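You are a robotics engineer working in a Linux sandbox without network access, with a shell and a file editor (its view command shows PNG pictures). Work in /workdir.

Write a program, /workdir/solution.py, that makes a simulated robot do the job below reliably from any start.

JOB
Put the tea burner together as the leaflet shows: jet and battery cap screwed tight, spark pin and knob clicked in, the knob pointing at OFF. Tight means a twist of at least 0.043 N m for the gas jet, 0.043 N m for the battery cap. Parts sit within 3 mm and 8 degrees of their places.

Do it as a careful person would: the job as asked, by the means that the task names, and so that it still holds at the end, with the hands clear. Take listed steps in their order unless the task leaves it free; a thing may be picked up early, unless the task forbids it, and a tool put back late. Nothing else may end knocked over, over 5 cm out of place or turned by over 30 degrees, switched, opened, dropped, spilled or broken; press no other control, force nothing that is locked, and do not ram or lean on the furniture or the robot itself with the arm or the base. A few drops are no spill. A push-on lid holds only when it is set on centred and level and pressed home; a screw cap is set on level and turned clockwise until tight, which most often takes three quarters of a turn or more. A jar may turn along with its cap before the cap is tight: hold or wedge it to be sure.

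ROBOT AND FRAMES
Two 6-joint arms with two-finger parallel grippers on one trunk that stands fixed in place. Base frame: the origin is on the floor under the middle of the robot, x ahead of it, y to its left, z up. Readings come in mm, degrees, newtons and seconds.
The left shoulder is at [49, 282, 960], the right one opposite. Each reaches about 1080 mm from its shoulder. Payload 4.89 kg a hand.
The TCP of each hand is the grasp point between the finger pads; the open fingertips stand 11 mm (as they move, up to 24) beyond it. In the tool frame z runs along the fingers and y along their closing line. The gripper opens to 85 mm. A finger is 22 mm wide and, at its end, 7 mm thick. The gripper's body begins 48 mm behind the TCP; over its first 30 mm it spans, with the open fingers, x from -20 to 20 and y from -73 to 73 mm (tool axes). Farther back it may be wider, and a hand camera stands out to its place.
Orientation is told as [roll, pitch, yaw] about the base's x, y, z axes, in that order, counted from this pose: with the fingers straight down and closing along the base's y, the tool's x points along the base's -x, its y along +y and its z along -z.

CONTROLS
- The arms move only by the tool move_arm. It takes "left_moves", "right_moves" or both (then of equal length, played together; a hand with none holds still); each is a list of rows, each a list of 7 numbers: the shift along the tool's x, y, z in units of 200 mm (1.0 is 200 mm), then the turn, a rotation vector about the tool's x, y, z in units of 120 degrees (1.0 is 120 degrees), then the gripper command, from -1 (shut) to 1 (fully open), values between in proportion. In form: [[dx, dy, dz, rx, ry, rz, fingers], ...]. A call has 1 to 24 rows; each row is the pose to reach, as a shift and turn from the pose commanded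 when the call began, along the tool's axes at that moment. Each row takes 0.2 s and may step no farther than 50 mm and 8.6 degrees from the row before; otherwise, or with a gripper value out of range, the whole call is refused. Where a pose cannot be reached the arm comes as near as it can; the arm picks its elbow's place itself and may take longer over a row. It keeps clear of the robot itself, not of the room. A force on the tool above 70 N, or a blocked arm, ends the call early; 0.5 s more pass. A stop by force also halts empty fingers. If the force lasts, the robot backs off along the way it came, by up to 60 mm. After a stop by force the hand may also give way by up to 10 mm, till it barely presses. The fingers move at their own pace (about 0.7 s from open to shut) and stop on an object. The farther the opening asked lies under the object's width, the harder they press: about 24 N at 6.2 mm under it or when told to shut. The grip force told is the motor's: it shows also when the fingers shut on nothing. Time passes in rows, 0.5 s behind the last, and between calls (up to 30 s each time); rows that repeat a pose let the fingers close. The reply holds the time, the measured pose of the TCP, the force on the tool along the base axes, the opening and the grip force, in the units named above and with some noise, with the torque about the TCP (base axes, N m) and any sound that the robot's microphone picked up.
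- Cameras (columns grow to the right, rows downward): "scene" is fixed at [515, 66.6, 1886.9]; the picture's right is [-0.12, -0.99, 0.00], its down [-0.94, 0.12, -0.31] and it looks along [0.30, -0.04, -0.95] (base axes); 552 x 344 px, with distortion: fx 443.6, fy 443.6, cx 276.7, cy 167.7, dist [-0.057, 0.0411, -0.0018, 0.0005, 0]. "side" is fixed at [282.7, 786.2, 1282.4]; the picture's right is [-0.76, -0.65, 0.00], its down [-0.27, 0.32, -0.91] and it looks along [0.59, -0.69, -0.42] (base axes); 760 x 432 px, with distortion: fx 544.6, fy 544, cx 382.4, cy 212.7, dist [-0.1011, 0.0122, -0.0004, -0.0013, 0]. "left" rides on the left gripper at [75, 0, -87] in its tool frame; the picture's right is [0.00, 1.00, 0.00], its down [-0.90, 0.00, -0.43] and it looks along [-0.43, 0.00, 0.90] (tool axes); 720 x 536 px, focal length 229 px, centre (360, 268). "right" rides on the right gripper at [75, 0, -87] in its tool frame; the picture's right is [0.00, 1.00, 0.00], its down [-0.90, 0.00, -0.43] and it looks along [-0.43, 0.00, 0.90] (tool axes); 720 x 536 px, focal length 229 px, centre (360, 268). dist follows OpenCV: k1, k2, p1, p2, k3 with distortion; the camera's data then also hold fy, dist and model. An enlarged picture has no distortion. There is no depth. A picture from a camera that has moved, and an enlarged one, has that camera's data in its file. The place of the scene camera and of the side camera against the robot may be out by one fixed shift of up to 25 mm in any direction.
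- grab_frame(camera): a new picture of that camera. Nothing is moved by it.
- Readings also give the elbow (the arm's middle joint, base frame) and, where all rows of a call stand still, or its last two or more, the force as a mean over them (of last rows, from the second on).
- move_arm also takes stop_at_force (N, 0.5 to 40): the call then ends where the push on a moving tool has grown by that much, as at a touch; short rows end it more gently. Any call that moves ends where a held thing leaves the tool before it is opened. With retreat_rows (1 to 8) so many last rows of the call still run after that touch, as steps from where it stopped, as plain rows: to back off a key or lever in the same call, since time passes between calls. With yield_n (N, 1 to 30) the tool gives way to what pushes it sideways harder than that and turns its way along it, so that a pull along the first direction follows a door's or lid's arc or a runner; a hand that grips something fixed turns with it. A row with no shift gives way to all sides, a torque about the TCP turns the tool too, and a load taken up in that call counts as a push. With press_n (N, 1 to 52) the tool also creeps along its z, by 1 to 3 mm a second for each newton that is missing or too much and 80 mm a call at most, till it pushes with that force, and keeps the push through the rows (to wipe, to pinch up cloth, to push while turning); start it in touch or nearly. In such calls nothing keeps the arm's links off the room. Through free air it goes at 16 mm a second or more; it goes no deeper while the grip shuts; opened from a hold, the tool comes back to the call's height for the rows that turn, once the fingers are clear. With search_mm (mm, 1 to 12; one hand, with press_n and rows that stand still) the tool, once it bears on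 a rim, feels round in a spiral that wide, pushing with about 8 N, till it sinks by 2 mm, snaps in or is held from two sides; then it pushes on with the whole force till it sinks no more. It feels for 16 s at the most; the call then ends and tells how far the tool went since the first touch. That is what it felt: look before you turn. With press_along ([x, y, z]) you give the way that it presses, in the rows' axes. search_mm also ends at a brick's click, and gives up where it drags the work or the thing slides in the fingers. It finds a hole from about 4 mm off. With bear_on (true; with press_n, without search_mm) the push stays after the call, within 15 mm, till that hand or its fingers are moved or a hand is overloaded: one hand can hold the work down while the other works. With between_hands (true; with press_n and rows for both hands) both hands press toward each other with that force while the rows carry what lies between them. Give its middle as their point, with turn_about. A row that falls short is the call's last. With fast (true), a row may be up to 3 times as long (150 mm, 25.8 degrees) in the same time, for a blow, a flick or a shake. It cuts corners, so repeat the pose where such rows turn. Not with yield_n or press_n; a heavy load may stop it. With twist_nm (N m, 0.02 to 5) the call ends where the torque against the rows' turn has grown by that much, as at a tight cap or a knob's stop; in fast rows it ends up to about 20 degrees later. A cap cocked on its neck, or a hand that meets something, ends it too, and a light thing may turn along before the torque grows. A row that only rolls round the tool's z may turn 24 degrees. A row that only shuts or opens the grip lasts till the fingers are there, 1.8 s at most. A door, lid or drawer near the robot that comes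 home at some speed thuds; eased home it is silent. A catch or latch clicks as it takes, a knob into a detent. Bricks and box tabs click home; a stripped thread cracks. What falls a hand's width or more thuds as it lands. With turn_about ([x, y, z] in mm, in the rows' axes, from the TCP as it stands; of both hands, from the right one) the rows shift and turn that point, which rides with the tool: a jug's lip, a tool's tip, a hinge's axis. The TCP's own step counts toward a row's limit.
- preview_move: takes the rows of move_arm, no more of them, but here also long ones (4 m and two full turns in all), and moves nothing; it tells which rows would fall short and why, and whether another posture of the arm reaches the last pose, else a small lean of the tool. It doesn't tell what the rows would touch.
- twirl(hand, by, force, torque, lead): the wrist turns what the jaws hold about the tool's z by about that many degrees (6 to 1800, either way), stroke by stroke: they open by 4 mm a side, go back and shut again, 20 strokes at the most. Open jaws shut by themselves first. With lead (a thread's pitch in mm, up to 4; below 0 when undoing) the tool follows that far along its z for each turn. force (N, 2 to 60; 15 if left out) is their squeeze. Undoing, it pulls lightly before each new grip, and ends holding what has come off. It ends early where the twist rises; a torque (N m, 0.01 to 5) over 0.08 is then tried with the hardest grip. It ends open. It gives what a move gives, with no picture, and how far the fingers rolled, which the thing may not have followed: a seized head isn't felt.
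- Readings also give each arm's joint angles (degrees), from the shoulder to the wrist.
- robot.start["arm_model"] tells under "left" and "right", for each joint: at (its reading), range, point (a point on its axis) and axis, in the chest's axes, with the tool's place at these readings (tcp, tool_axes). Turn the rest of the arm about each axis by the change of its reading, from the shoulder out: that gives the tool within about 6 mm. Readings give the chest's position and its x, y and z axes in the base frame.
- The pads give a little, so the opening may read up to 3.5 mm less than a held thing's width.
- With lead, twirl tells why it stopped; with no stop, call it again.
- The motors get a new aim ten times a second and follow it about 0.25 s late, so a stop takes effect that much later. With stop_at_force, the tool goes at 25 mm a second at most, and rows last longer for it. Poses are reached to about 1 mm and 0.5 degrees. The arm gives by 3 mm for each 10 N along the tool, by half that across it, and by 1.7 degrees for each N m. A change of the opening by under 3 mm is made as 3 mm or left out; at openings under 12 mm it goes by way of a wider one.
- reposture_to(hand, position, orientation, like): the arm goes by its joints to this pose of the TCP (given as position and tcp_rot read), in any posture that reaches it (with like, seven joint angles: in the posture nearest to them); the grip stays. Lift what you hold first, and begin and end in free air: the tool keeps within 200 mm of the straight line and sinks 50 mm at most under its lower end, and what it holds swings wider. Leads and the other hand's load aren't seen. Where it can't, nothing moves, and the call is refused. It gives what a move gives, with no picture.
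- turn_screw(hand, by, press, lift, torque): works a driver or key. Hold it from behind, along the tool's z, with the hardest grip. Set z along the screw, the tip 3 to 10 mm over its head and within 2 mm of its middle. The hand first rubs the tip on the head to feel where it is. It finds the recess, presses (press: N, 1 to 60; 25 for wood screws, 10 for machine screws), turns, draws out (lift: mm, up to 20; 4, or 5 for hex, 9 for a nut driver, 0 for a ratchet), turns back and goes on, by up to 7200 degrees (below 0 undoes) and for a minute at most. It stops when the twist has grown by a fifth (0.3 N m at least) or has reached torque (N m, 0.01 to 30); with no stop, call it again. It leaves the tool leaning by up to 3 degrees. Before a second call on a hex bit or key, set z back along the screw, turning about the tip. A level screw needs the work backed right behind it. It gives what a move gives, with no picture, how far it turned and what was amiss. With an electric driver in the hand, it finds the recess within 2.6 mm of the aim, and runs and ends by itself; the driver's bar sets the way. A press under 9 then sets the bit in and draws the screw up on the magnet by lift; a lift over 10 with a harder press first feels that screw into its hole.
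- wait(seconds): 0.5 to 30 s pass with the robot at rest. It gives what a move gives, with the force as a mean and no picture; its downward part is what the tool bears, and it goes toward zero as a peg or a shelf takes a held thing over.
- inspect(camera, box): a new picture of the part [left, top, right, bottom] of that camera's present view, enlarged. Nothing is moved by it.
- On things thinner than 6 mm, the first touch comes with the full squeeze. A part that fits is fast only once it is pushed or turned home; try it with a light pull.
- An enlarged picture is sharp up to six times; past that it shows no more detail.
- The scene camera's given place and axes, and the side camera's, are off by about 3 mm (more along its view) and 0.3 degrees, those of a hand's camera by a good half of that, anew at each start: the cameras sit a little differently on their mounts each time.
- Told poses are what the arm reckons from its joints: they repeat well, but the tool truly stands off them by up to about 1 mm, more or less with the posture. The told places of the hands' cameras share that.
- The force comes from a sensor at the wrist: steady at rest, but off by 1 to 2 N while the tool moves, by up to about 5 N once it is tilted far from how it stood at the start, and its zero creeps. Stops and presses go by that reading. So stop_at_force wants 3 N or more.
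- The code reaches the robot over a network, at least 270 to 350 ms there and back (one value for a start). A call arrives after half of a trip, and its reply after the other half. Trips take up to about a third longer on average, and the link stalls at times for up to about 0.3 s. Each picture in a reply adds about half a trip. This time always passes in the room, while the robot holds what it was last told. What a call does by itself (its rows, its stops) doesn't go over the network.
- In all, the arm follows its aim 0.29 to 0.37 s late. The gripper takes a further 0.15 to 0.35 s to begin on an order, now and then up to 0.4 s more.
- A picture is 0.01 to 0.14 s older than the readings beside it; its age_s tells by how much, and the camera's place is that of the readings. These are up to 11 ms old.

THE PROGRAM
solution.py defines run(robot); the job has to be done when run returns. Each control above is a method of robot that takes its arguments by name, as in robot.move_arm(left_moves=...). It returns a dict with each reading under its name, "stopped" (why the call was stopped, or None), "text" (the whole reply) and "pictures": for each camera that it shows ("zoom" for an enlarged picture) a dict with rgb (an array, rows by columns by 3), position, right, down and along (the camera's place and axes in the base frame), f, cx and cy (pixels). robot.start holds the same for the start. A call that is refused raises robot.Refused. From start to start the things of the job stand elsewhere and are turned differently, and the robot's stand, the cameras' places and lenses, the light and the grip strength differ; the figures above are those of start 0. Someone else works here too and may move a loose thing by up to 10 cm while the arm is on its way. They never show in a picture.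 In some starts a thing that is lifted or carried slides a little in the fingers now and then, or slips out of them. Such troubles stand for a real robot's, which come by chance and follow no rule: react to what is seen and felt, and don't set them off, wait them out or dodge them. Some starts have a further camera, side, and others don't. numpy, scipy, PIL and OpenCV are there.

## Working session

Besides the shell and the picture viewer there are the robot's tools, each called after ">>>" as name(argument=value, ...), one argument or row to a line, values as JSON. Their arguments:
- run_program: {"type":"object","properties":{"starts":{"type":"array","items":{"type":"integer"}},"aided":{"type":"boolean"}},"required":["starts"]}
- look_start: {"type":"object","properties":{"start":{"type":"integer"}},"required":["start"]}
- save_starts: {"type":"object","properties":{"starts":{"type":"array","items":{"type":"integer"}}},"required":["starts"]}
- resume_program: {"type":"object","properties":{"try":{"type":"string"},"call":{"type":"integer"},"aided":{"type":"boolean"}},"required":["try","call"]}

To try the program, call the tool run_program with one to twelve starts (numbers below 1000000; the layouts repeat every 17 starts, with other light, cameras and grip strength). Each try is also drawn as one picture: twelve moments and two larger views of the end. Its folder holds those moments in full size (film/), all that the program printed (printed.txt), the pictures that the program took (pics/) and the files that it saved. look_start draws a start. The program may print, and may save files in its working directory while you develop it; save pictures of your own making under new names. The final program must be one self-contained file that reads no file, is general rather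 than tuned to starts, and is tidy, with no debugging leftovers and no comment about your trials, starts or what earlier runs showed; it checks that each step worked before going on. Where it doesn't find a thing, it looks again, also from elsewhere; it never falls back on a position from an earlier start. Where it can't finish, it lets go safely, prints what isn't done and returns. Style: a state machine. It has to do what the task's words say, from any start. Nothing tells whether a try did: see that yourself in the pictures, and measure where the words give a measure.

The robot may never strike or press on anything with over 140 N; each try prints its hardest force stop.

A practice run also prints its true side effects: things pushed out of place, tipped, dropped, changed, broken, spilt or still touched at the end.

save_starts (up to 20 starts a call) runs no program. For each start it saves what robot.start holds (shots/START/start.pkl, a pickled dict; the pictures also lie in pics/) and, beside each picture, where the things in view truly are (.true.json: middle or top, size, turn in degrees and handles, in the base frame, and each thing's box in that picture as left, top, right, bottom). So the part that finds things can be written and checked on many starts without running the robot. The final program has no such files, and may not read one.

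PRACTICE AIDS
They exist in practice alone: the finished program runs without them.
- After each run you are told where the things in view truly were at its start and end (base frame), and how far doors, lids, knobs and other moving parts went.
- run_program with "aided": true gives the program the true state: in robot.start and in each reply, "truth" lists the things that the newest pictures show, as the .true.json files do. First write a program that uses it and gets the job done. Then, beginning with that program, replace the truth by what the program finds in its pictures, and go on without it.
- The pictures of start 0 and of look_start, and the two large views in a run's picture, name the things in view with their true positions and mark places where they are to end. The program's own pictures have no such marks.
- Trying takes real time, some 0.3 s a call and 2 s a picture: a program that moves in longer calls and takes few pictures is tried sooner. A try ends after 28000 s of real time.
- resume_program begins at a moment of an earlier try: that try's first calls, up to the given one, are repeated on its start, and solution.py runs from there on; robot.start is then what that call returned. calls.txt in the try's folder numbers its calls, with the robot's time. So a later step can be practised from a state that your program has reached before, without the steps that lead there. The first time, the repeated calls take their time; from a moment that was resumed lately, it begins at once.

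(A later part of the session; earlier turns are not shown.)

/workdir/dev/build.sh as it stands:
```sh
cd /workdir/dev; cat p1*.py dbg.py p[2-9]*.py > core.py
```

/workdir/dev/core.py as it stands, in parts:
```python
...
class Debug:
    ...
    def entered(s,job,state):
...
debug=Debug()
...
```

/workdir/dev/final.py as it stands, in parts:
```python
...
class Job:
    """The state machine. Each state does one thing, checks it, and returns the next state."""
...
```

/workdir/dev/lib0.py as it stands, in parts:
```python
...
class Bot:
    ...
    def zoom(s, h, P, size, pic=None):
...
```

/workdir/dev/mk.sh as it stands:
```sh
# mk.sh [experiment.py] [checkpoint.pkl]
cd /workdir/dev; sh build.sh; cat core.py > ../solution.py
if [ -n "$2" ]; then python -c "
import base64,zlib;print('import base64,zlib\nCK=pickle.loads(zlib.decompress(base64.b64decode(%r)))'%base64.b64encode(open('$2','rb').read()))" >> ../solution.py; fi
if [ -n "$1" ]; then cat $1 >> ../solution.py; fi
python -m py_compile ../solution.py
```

>>> run_program(
  starts=[212,213,214,215,216,217,218,219,220,221,222,223],
)

```text
start 212: the program ran to its end; ended at 488 s after 241 calls; force stops 0; side effects: none; picture: runs/040_start212/film.png
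truly, at the start (base frame, mm): tea burner body middle [855.0, -52.0, 785.0], turned -86.0 degrees; drip ring middle [775.0, -433.0, 748.0], turned 172.0 degrees; burner cup middle [972.0, -324.0, 756.0], turned 150.0 degrees; flame ring middle [921.0, -420.0, 748.0], turned 39.0 degrees; burner cap middle [810.0, -249.0, 746.0], turned -72.0 degrees; pan support middle [1074.0, 327.0, 772.0], turned 179.0 degrees; tea pan trivet middle [807.0, 308.0, 750.0], turned 111.0 degrees; knob collar middle [715.0, -306.0, 744.0], turned -154.0 degrees; battery middle [663.0, -22.0, 765.0], turned 58.0 degrees; gas jet middle [655.0, -306.0, 746.0], turned 168.0 degrees; spark pin middle [788.0, 123.0, 745.0], turned 142.0 degrees; gas knob middle [1008.0, 140.0, 753.0], turned -58.0 degrees; battery cap middle [866.0, 151.0, 752.0], turned -100.0 degrees; parts block middle [720.0, 140.0, 751.0], turned -94.0 degrees
truly, at the end (base frame, mm): tea burner body middle [854.0, -52.0, 785.0], turned -86.0 degrees; drip ring middle [876.0, -51.0, 818.0], turned -86.0 degrees; burner cup middle [877.0, -51.0, 830.0], turned 169.0 degrees; flame ring middle [877.0, -51.0, 848.0], turned 74.0 degrees; burner cap middle [877.0, -51.0, 856.0], turned -53.0 degrees; pan support middle [878.0, -51.0, 842.0], turned -176.0 degrees; tea pan trivet middle [879.0, -51.0, 877.0], turned 94.0 degrees; knob collar middle [748.0, -120.0, 814.0], turned -135.0 degrees; battery middle [739.0, 5.0, 807.0], turned 62.0 degrees; gas jet middle [877.0, -51.0, 829.0], turned -116.0 degrees; spark pin middle [913.0, -48.0, 831.0], turned 129.0 degrees; gas knob middle [748.0, -119.0, 832.0], turned -86.0 degrees; battery cap middle [740.0, 5.0, 826.0], turned 54.0 degrees
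The tea burner is put together.

start 213: the program ran to its end; ended at 526 s after 243 calls; force stops 0; side effects: none; picture: runs/040_start213/film.png
truly, at the start (base frame, mm): tea burner body middle [862.0, -16.0, 785.0], turned -96.0 degrees; drip ring middle [975.0, -369.0, 748.0], turned -179.0 degrees; burner cup middle [975.0, -208.0, 756.0], turned 102.0 degrees; flame ring middle [644.0, -270.0, 748.0], turned 116.0 degrees; burner cap middle [805.0, -270.0, 746.0], turned 33.0 degrees; pan support middle [924.0, 433.0, 772.0], turned 141.0 degrees; tea pan trivet middle [706.0, 344.0, 750.0], turned 67.0 degrees; knob collar middle [817.0, -491.0, 744.0], turned -38.0 degrees; battery middle [648.0, 117.0, 765.0], turned -122.0 degrees; gas jet middle [716.0, -261.0, 746.0], turned 21.0 degrees; spark pin middle [747.0, 176.0, 745.0], turned -108.0 degrees; gas knob middle [874.0, 173.0, 753.0], turned 174.0 degrees; battery cap middle [848.0, 246.0, 752.0], turned -142.0 degrees; parts block middle [685.0, 193.0, 751.0], turned -83.0 degrees
truly, at the end (base frame, mm): tea burner body middle [862.0, -16.0, 785.0], turned -96.0 degrees; drip ring middle [884.0, -20.0, 818.0], turned -96.0 degrees; burner cup middle [884.0, -19.0, 830.0], turned 82.0 degrees; flame ring middle [884.0, -19.0, 848.0], turned 140.0 degrees; burner cap middle [884.0, -20.0, 856.0], turned 57.0 degrees; pan support middle [885.0, -19.0, 842.0], turned 174.0 degrees; tea pan trivet middle [886.0, -19.0, 877.0], turned 84.0 degrees; knob collar middle [745.0, -64.0, 814.0], turned 1.0 degrees; battery middle [759.0, 60.0, 807.0], turned -128.0 degrees; gas jet middle [884.0, -19.0, 829.0], turned 113.0 degrees; spark pin middle [920.0, -23.0,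 831.0], turned 27.0 degrees; gas knob middle [745.0, -64.0, 832.0], turned -96.0 degrees; battery cap middle [759.0, 60.0, 826.0], turned 3.0 degrees
The tea burner is put together.

start 214: the program ran to its end; ended at 510 s after 230 calls; force stops 0; side effects: none; picture: runs/040_start214/film.png
truly, at the start (base frame, mm): tea burner body middle [841.0, -125.0, 785.0], turned -93.0 degrees; drip ring middle [896.0, -484.0, 748.0], turned -5.0 degrees; burner cup middle [956.0, -309.0, 756.0], turned 138.0 degrees; flame ring middle [677.0, -314.0, 748.0], turned 142.0 degrees; burner cap middle [770.0, -377.0, 746.0], turned 159.0 degrees; pan support middle [885.0, 232.0, 772.0], turned -155.0 degrees; tea pan trivet middle [655.0, 231.0, 750.0], turned -67.0 degrees; knob collar middle [756.0, -512.0, 744.0], turned -156.0 degrees; battery middle [642.0, 13.0, 765.0], turned -60.0 degrees; gas jet middle [647.0, -213.0, 746.0], turned 151.0 degrees; spark pin middle [694.0, 134.0, 745.0], turned 23.0 degrees; gas knob middle [950.0, 66.0, 753.0], turned -33.0 degrees; battery cap middle [886.0, 75.0, 752.0], turned 148.0 degrees; parts block middle [702.0, 91.0, 751.0], turned -96.0 degrees
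truly, at the end (base frame, mm): tea burner body middle [841.0, -125.0, 785.0], turned -94.0 degrees; drip ring middle [863.0, -127.0, 818.0], turned -94.0 degrees; burner cup middle [864.0, -127.0, 830.0], turned 154.0 degrees; flame ring middle [864.0, -127.0, 848.0], turned 154.0 degrees; burner cap middle [865.0, -126.0, 856.0], turned -175.0 degrees; pan support middle [864.0, -127.0, 842.0], turned 176.0 degrees; tea pan trivet middle [864.0, -127.0, 877.0], turned 176.0 degrees; knob collar middle [726.0, -179.0, 814.0], turned -129.0 degrees; battery middle [734.0, -54.0, 807.0], turned -79.0 degrees; gas jet middle [863.0, -127.0, 829.0], turned -49.0 degrees; spark pin middle [899.0, -129.0, 831.0], turned 162.0 degrees; gas knob middle [727.0, -178.0, 832.0], turned -93.0 degrees; battery cap middle [735.0, -54.0, 826.0], turned -65.0 degrees
The tea burner is put together.

start 215: the program ran to its end; ended at 538 s after 240 calls; force stops 0; side effects: none; picture: runs/040_start215/film.png
truly, at the start (base frame, mm): tea burner body middle [845.0, -99.0, 785.0], turned -87.0 degrees; drip ring middle [901.0, -468.0, 748.0], turned 85.0 degrees; burner cup middle [746.0, -293.0, 756.0], turned -15.0 degrees; flame ring middle [725.0, -478.0, 748.0], turned -28.0 degrees; burner cap middle [885.0, -307.0, 746.0], turned -88.0 degrees; pan support middle [863.0, 255.0, 772.0], turned 3.0 degrees; tea pan trivet middle [682.0, 225.0, 750.0], turned -123.0 degrees; knob collar middle [709.0, -571.0, 744.0], turned -168.0 degrees; battery middle [712.0, 110.0, 765.0], turned -10.0 degrees; gas jet middle [754.0, -379.0, 746.0], turned 147.0 degrees; spark pin middle [737.0, 111.0, 745.0], turned 75.0 degrees; gas knob middle [1049.0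, 66.0, 753.0], turned -161.0 degrees; battery cap middle [822.0, 108.0, 752.0], turned -134.0 degrees; parts block middle [705.0, 78.0, 751.0], turned -93.0 degrees
truly, at the end (base frame, mm): tea burner body middle [844.0, -100.0, 785.0], turned -87.0 degrees; drip ring middle [866.0, -99.0, 818.0], turned -88.0 degrees; burner cup middle [867.0, -98.0, 830.0], turned 6.0 degrees; flame ring middle [868.0, -99.0, 848.0], turned 4.0 degrees; burner cap middle [867.0, -99.0, 856.0], turned -71.0 degrees; pan support middle [867.0, -99.0, 842.0], turned 3.0 degrees; tea pan trivet middle [867.0, -99.0, 877.0], turned -87.0 degrees; knob collar middle [736.0, -165.0, 814.0], turned -136.0 degrees; battery middle [731.0, -40.0, 807.0], turned -23.0 degrees; gas jet middle [867.0, -99.0, 829.0], turned -42.0 degrees; spark pin middle [903.0, -97.0, 831.0], turned 81.0 degrees; gas knob middle [737.0, -164.0, 832.0], turned -86.0 degrees; battery cap middle [731.0, -40.0, 826.0], turned 19.0 degrees
The tea burner is put together.

start 216: the program ran to its end; ended at 476 s after 215 calls; force stops 0; side effects: none; picture: runs/040_start216/film.png
truly, at the start (base frame, mm): tea burner body middle [857.0, -69.0, 785.0], turned -94.0 degrees; drip ring middle [870.0, -437.0, 748.0], turned -43.0 degrees; burner cup middle [947.0, -272.0, 756.0], turned -141.0 degrees; flame ring middle [791.0, -262.0, 748.0], turned -178.0 degrees; burner cap middle [697.0, -300.0, 746.0], turned -59.0 degrees; pan support middle [976.0, 346.0, 772.0], turned 126.0 degrees; tea pan trivet middle [780.0, 354.0, 750.0], turned 108.0 degrees; knob collar middle [698.0, -430.0, 744.0], turned 77.0 degrees; battery middle [676.0, -27.0, 765.0], turned -93.0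 degrees; gas jet middle [660.0, -228.0, 746.0], turned -51.0 degrees; spark pin middle [768.0, 189.0, 745.0], turned 81.0 degrees; gas knob middle [968.0, 153.0, 753.0], turned -2.0 degrees; battery cap middle [905.0, 117.0, 752.0], turned 34.0 degrees; parts block middle [725.0, 130.0, 751.0], turned -90.0 degrees
truly, at the end (base frame, mm): tea burner body middle [857.0, -69.0, 785.0], turned -94.0 degrees; drip ring middle [879.0, -71.0, 818.0], turned -94.0 degrees; burner cup middle [880.0, -71.0, 830.0], turned -131.0 degrees; flame ring middle [880.0, -70.0, 848.0], turned -167.0 degrees; burner cap middle [880.0, -70.0, 856.0], turned -49.0 degrees; pan support middle [880.0, -70.0, 842.0], turned 176.0 degrees; tea pan trivet middle [881.0, -71.0, 877.0], turned 87.0 degrees; knob collar middle [743.0, -121.0, 814.0], turned 114.0 degrees; battery middle [751.0, 3.0, 807.0], turned -82.0 degrees; gas jet middle [880.0, -71.0, 829.0], turned 146.0 degrees; spark pin middle [916.0, -73.0, 830.0], turned 178.0 degrees; gas knob middle [743.0, -122.0, 832.0], turned -94.0 degrees; battery cap middle [751.0, 3.0, 826.0], turned -180.0 degrees
The tea burner is put together.

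start 217: the program ran to its end; ended at 552 s after 239 calls; force stops 0; side effects: none; picture: runs/040_start217/film.png
truly, at the start (base frame, mm): tea burner body middle [858.0, -20.0, 785.0], turned -93.0 degrees; drip ring middle [1041.0, -381.0, 748.0], turned 166.0 degrees; burner cup middle [783.0, -239.0, 756.0], turned -155.0 degrees; flame ring middle [786.0, -347.0, 748.0], turned 13.0 degrees; burner cap middle [893.0, -203.0, 746.0], turned 95.0 degrees; pan support middle [874.0, 352.0, 772.0], turned 166.0 degrees; tea pan trivet middle [688.0, 341.0, 750.0], turned 81.0 degrees; knob collar middle [863.0, -466.0, 744.0], turned -69.0 degrees; battery middle [654.0, 105.0, 765.0], turned -110.0 degrees; gas jet middle [676.0, -2.0, 746.0], turned 124.0 degrees; spark pin middle [765.0, 195.0, 774.0], turned -86.0 degrees; gas knob middle [982.0, 202.0, 753.0], turned -80.0 degrees; battery cap middle [850.0, 170.0, 752.0], turned -29.0 degrees; parts block middle [740.0, 193.0, 751.0], turned -86.0 degrees
truly, at the end (base frame, mm): tea burner body middle [857.0, -20.0, 785.0], turned -93.0 degrees; drip ring middle [879.0, -21.0, 818.0], turned -93.0 degrees; burner cup middle [879.0, -21.0, 830.0], turned -127.0 degrees; flame ring middle [880.0, -21.0, 848.0], turned 40.0 degrees; burner cap middle [879.0, -21.0, 856.0], turned 47.0 degrees; pan support middle [880.0, -20.0, 842.0], turned 177.0 degrees; tea pan trivet middle [880.0, -20.0, 877.0], turned 87.0 degrees; knob collar middle [743.0, -73.0, 814.0], turned -42.0 degrees; battery middle [750.0, 51.0, 807.0], turned -114.0 degrees; gas jet middle [879.0, -21.0, 829.0], turned -123.0 degrees; spark pin middle [915.0, -23.0, 831.0], turned -93.0 degrees; gas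 knob middle [743.0, -73.0, 832.0], turned -95.0 degrees; battery cap middle [750.0, 51.0, 826.0], turned 117.0 degrees
The tea burner is put together.

start 218: the program ran to its end; ended at 521 s after 252 calls; force stops 0; side effects: none; picture: runs/040_start218/film.png
truly, at the start (base frame, mm): tea burner body middle [859.0, -174.0, 785.0], turned -89.0 degrees; drip ring middle [1018.0, -501.0, 748.0], turned -138.0 degrees; burner cup middle [816.0, -350.0, 756.0], turned -134.0 degrees; flame ring middle [692.0, -495.0, 748.0], turned -143.0 degrees; burner cap middle [829.0, -445.0, 746.0], turned -94.0 degrees; pan support middle [927.0, 235.0, 772.0], turned -82.0 degrees; tea pan trivet middle [697.0, 191.0, 750.0], turned -93.0 degrees; knob collar middle [794.0, -564.0, 744.0], turned -28.0 degrees; battery middle [681.0, -25.0, 765.0], turned 43.0 degrees; gas jet middle [692.0, -424.0, 746.0], turned 103.0 degrees; spark pin middle [852.0, 57.0, 745.0], turned 158.0 degrees; gas knob middle [984.0, -13.0, 753.0], turned 41.0 degrees; battery cap middle [871.0, -10.0, 752.0], turned -176.0 degrees; parts block middle [799.0, 79.0, 751.0], turned -106.0 degrees
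truly, at the end (base frame, mm): tea burner body middle [858.0, -174.0, 785.0], turned -89.0 degrees; drip ring middle [881.0, -175.0, 818.0], turned -89.0 degrees; burner cup middle [881.0, -174.0, 830.0], turned -72.0 degrees; flame ring middle [881.0, -174.0, 848.0], turned -126.0 degrees; burner cap middle [881.0, -174.0, 856.0], turned -77.0 degrees; pan support middle [881.0, -174.0, 842.0], turned -88.0 degrees; tea pan trivet middle [882.0, -174.0, 877.0], turned -179.0 degrees; knob collar middle [749.0, -238.0, 814.0], turned -12.0 degrees; battery middle [746.0, -112.0, 807.0], turned 45.0 degrees; gas jet middle [881.0, -174.0, 829.0], turned -104.0 degrees; gas knob middle [750.0, -237.0, 832.0], turned -89.0 degrees; battery cap middle [746.0, -112.0, 826.0], turned -23.0 degrees
The tea burner is put together.

start 219: the program ran to its end; ended at 479 s after 234 calls; force stops 0; side effects: none; picture: runs/040_start219/film.png
truly, at the start (base frame, mm): tea burner body middle [874.0, -88.0, 785.0], turned -89.0 degrees; drip ring middle [913.0, -513.0, 748.0], turned -180.0 degrees; burner cup middle [859.0, -379.0, 756.0], turned -6.0 degrees; flame ring middle [673.0, -367.0, 748.0], turned 42.0 degrees; burner cap middle [782.0, -334.0, 746.0], turned -8.0 degrees; pan support middle [953.0, 329.0, 772.0], turned -129.0 degrees; tea pan trivet middle [760.0, 247.0, 750.0], turned -83.0 degrees; knob collar middle [782.0, -408.0, 744.0], turned 81.0 degrees; battery middle [692.0, 146.0, 765.0], turned -4.0 degrees; gas jet middle [669.0, -160.0, 746.0], turned 66.0 degrees; spark pin middle [828.0, 90.0, 745.0], turned 123.0 degrees; gas knob middle [1019.0, 100.0, 753.0], turned -169.0 degrees; battery cap middle [898.0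, 145.0, 752.0], turned -14.0 degrees; parts block middle [725.0, 80.0, 751.0], turned -90.0 degrees
truly, at the end (base frame, mm): tea burner body middle [873.0, -88.0, 785.0], turned -89.0 degrees; drip ring middle [896.0, -89.0, 818.0], turned -89.0 degrees; burner cup middle [896.0, -88.0, 830.0], turned 10.0 degrees; flame ring middle [896.0, -89.0, 848.0], turned 72.0 degrees; burner cap middle [896.0, -88.0, 856.0], turned 8.0 degrees; pan support middle [897.0, -88.0, 842.0], turned -179.0 degrees; tea pan trivet middle [898.0, -88.0, 877.0], turned -89.0 degrees; knob collar middle [763.0, -150.0, 814.0], turned 113.0 degrees; battery middle [761.0, -25.0, 807.0], turned -18.0 degrees; gas jet middle [896.0, -88.0, 829.0], turned 121.0 degrees; spark pin middle [932.0, -87.0, 830.0], turned -177.0 degrees; gas knob middle [764.0, -150.0, 832.0], turned -89.0 degrees; battery cap middle [762.0, -25.0, 826.0], turned 137.0 degrees
The tea burner is put together.

start 220: the program ran to its end; ended at 489 s after 225 calls; force stops 0; side effects: none; picture: runs/040_start220/film.png
truly, at the start (base frame, mm): tea burner body middle [875.0, -45.0, 785.0], turned -86.0 degrees; drip ring middle [947.0, -401.0, 748.0], turned -68.0 degrees; burner cup middle [1026.0, -248.0, 756.0], turned 170.0 degrees; flame ring middle [907.0, -233.0, 748.0], turned 30.0 degrees; burner cap middle [813.0, -261.0, 746.0], turned 165.0 degrees; pan support middle [1058.0, 340.0, 772.0], turned 13.0 degrees; tea pan trivet middle [820.0, 403.0, 750.0], turned 129.0 degrees; knob collar middle [823.0, -538.0, 744.0], turned -55.0 degrees; battery middle [685.0, 244.0, 765.0], turned -179.0 degrees; gas jet middle [739.0, -197.0, 746.0], turned 174.0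 degrees; spark pin middle [788.0, 184.0, 745.0], turned 109.0 degrees; gas knob middle [966.0, 190.0, 753.0], turned -50.0 degrees; battery cap middle [926.0, 122.0, 752.0], turned 127.0 degrees; parts block middle [775.0, 130.0, 751.0], turned -90.0 degrees
truly, at the end (base frame, mm): tea burner body middle [874.0, -45.0, 785.0], turned -87.0 degrees; drip ring middle [896.0, -44.0, 818.0], turned -86.0 degrees; burner cup middle [896.0, -43.0, 830.0], turned 173.0 degrees; flame ring middle [897.0, -44.0, 848.0], turned 18.0 degrees; burner cap middle [897.0, -43.0, 856.0], turned -177.0 degrees; pan support middle [897.0, -44.0, 842.0], turned 4.0 degrees; tea pan trivet middle [896.0, -44.0, 877.0], turned 93.0 degrees; knob collar middle [767.0, -112.0, 814.0], turned -21.0 degrees; battery middle [760.0, 13.0, 807.0], turned 154.0 degrees; gas jet middle [897.0, -43.0, 829.0], turned 168.0 degrees; spark pin middle [933.0, -41.0, 831.0], turned -179.0 degrees; gas knob middle [767.0, -111.0, 832.0], turned -87.0 degrees; battery cap middle [760.0, 13.0, 826.0], turned -33.0 degrees
The tea burner is put together.

start 221: the program ran to its end; ended at 524 s after 240 calls; force stops 0; side effects: none; picture: runs/040_start221/film.png
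truly, at the start (base frame, mm): tea burner body middle [888.0, 50.0, 785.0], turned -90.0 degrees; drip ring middle [853.0, -374.0, 748.0], turned -171.0 degrees; burner cup middle [955.0, -142.0, 756.0], turned 79.0 degrees; flame ring middle [819.0, -124.0, 748.0], turned 178.0 degrees; burner cap middle [850.0, -230.0, 746.0], turned -155.0 degrees; pan support middle [1040.0, 400.0, 772.0], turned 1.0 degrees; tea pan trivet middle [858.0, 390.0, 750.0], turned -70.0 degrees; knob collar middle [706.0, -282.0, 744.0], turned 166.0 degrees; battery middle [700.0, 120.0, 765.0], turned 123.0 degrees; gas jet middle [763.0, -181.0, 746.0], turned -120.0 degrees; spark pin middle [754.0, 219.0, 745.0], turned 161.0 degrees; gas knob middle [900.0, 252.0, 753.0], turned -8.0 degrees; battery cap middle [845.0, 197.0, 752.0], turned 84.0 degrees; parts block middle [743.0, 254.0, 751.0], turned -101.0 degrees
truly, at the end (base frame, mm): tea burner body middle [887.0, 51.0, 785.0], turned -90.0 degrees; drip ring middle [909.0, 50.0, 818.0], turned -90.0 degrees; burner cup middle [910.0, 50.0, 830.0], turned 94.0 degrees; flame ring middle [910.0, 50.0, 848.0], turned 147.0 degrees; burner cap middle [911.0, 50.0, 856.0], turned -125.0 degrees; pan support middle [910.0, 50.0, 842.0], turned 0.0 degrees; tea pan trivet middle [910.0, 50.0, 877.0], turned -90.0 degrees; knob collar middle [776.0, -9.0, 814.0], turned -179.0 degrees; battery middle [776.0, 116.0, 807.0], turned 123.0 degrees; gas jet middle [909.0, 51.0, 829.0], turned -16.0 degrees; spark pin middle [945.0, 50.0, 830.0], turned 88.0 degrees; gas knob middle [776.0, -9.0, 832.0], turned -91.0 degrees; battery cap middle [776.0, 116.0, 826.0], turned -52.0 degrees
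The tea burner is put together.

start 222: the program ran to its end; ended at 627 s after 278 calls; force stops 0; side effects: none; picture: runs/040_start222/film.png
truly, at the start (base frame, mm): tea burner body middle [840.0, -161.0, 785.0], turned -93.0 degrees; drip ring middle [1028.0, -494.0, 748.0], turned -9.0 degrees; burner cup middle [919.0, -356.0, 756.0], turned -68.0 degrees; flame ring middle [797.0, -341.0, 748.0], turned -90.0 degrees; burner cap middle [759.0, -459.0, 746.0], turned -45.0 degrees; pan support middle [904.0, 171.0, 772.0], turned 169.0 degrees; tea pan trivet middle [701.0, 317.0, 750.0], turned 77.0 degrees; knob collar middle [695.0, -362.0, 744.0], turned 54.0 degrees; battery middle [622.0, 115.0, 765.0], turned -143.0 degrees; gas jet middle [648.0, -249.0, 746.0], turned 60.0 degrees; spark pin middle [743.0, -8.0, 745.0], turned 166.0 degrees; gas knob middle [960.0, 5.0, 753.0], turned 20.0 degrees; battery cap middle [820.0, 12.0, 752.0], turned -97.0 degrees; parts block middle [725.0, 30.0, 751.0], turned -90.0 degrees
truly, at the end (base frame, mm): tea burner body middle [839.0, -159.0, 785.0], turned -93.0 degrees; drip ring middle [862.0, -160.0, 818.0], turned -93.0 degrees; burner cup middle [862.0, -161.0, 830.0], turned -60.0 degrees; flame ring middle [863.0, -161.0, 848.0], turned -18.0 degrees; burner cap middle [862.0, -161.0, 856.0], turned -17.0 degrees; pan support middle [862.0, -161.0, 842.0], turned 87.0 degrees; tea pan trivet middle [863.0, -160.0, 877.0], turned -3.0 degrees; knob collar middle [725.0, -214.0, 814.0], turned 67.0 degrees; battery middle [732.0, -89.0, 807.0], turned -158.0 degrees; gas jet middle [862.0, -161.0, 829.0], turned -167.0 degrees; spark pin middle [898.0, -162.0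, 830.0], turned -151.0 degrees; gas knob middle [726.0, -214.0, 832.0], turned -92.0 degrees; battery cap middle [732.0, -89.0, 826.0], turned 111.0 degrees
The tea burner is put together.

start 223: the program ran to its end; ended at 457 s after 213 calls; force stops 0; side effects: none; picture: runs/040_start223/film.png
truly, at the start (base frame, mm): tea burner body middle [838.0, 50.0, 785.0], turned -90.0 degrees; drip ring middle [1001.0, -291.0, 748.0], turned 156.0 degrees; burner cup middle [902.0, -140.0, 756.0], turned -32.0 degrees; flame ring middle [796.0, -133.0, 748.0], turned -128.0 degrees; burner cap middle [737.0, -301.0, 746.0], turned 66.0 degrees; pan support middle [902.0, 448.0, 772.0], turned -177.0 degrees; tea pan trivet middle [697.0, 433.0, 750.0], turned -171.0 degrees; knob collar middle [1000.0, -119.0, 744.0], turned 45.0 degrees; battery middle [667.0, 80.0, 765.0], turned -176.0 degrees; gas jet middle [667.0, -122.0, 746.0], turned -8.0 degrees; spark pin middle [667.0, 160.0, 745.0], turned 138.0 degrees; gas knob middle [952.0, 211.0, 753.0], turned -92.0 degrees; battery cap middle [885.0, 260.0, 752.0], turned 108.0 degrees; parts block middle [725.0, 230.0, 751.0], turned -90.0 degrees
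truly, at the end (base frame, mm): tea burner body middle [837.0, 50.0, 785.0], turned -90.0 degrees; drip ring middle [860.0, 49.0, 818.0], turned -90.0 degrees; burner cup middle [860.0, 50.0, 830.0], turned -32.0 degrees; flame ring middle [860.0, 50.0, 848.0], turned -83.0 degrees; burner cap middle [860.0, 50.0, 856.0], turned 96.0 degrees; pan support middle [860.0, 50.0, 842.0], turned 90.0 degrees; tea pan trivet middle [861.0, 50.0, 877.0], turned -180.0 degrees; knob collar middle [726.0, -10.0, 814.0], turned 16.0 degrees; battery middle [727.0, 116.0, 807.0], turned 169.0 degrees; gas jet middle [860.0, 50.0, 829.0], turned 105.0 degrees; spark pin middle [896.0, 50.0, 831.0], turned 179.0 degrees; gas knob middle [727.0, -10.0, 832.0], turned -91.0 degrees; battery cap middle [727.0, 115.0, 826.0], turned -118.0 degrees
The tea burner is put together.
```

```bash
cd /workdir; ls runs/040_start218/pics | wc -l; cd dev; python - <<'P'
import glob,cv2,numpy as np
F=sorted(glob.glob('/workdir/runs/040_start218/pics/*zoom.png')); print([f.split('/')[-1][:3] for f in F])
ims=[cv2.putText(cv2.resize(cv2.imread(f)[::-1,::-1].copy(),(300,224)),f.split('/')[-1][:3],(4,20),0,.7,(0,255,255),2) for f in F[10:22]+F[-8:]]
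cv2.imwrite('/tmp/m.png',np.vstack([np.hstack(ims[i:i+5]) for i in range(0,20,5)]))
P
```

```text
114
['003', '004', '013', '020', '021', '059', '062', '067', '068', '074', '079', '091', '103', '107', '108', '116', '120', '125', '126', '132', '135', '140', '141', '146', '149', '154', '155', '160', '165', '170', '171', '176', '181', '185', '186', '192', '195', '199', '200', '206', '222', '235', '239', '240', '247', '250', '254', '255', '261', '265', '269', '270', '291']
```

View /tmp/m.png

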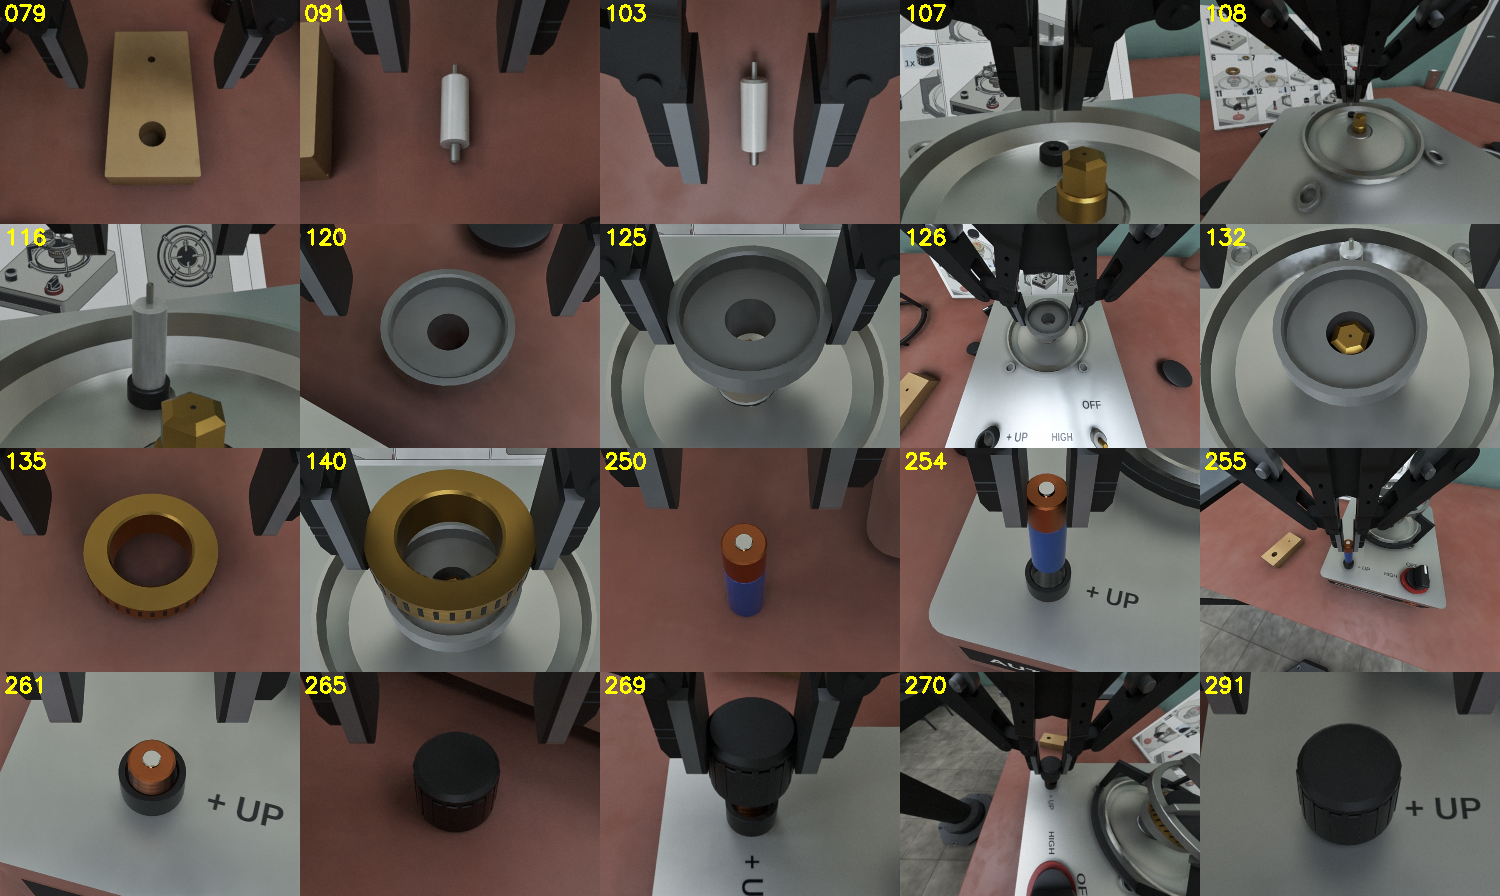

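```bash
cd /workdir/dev; cp final.py old/final_v33.py; cat > x12.py <<'P'
def run(robot):
    job=Job(robot); state=job.survey
    while state:
        debug.entered(job,state); state=state()
    print(' / '.join(debug.sb))
P
sh mk.sh x12.py
```

```text
(no output)
```

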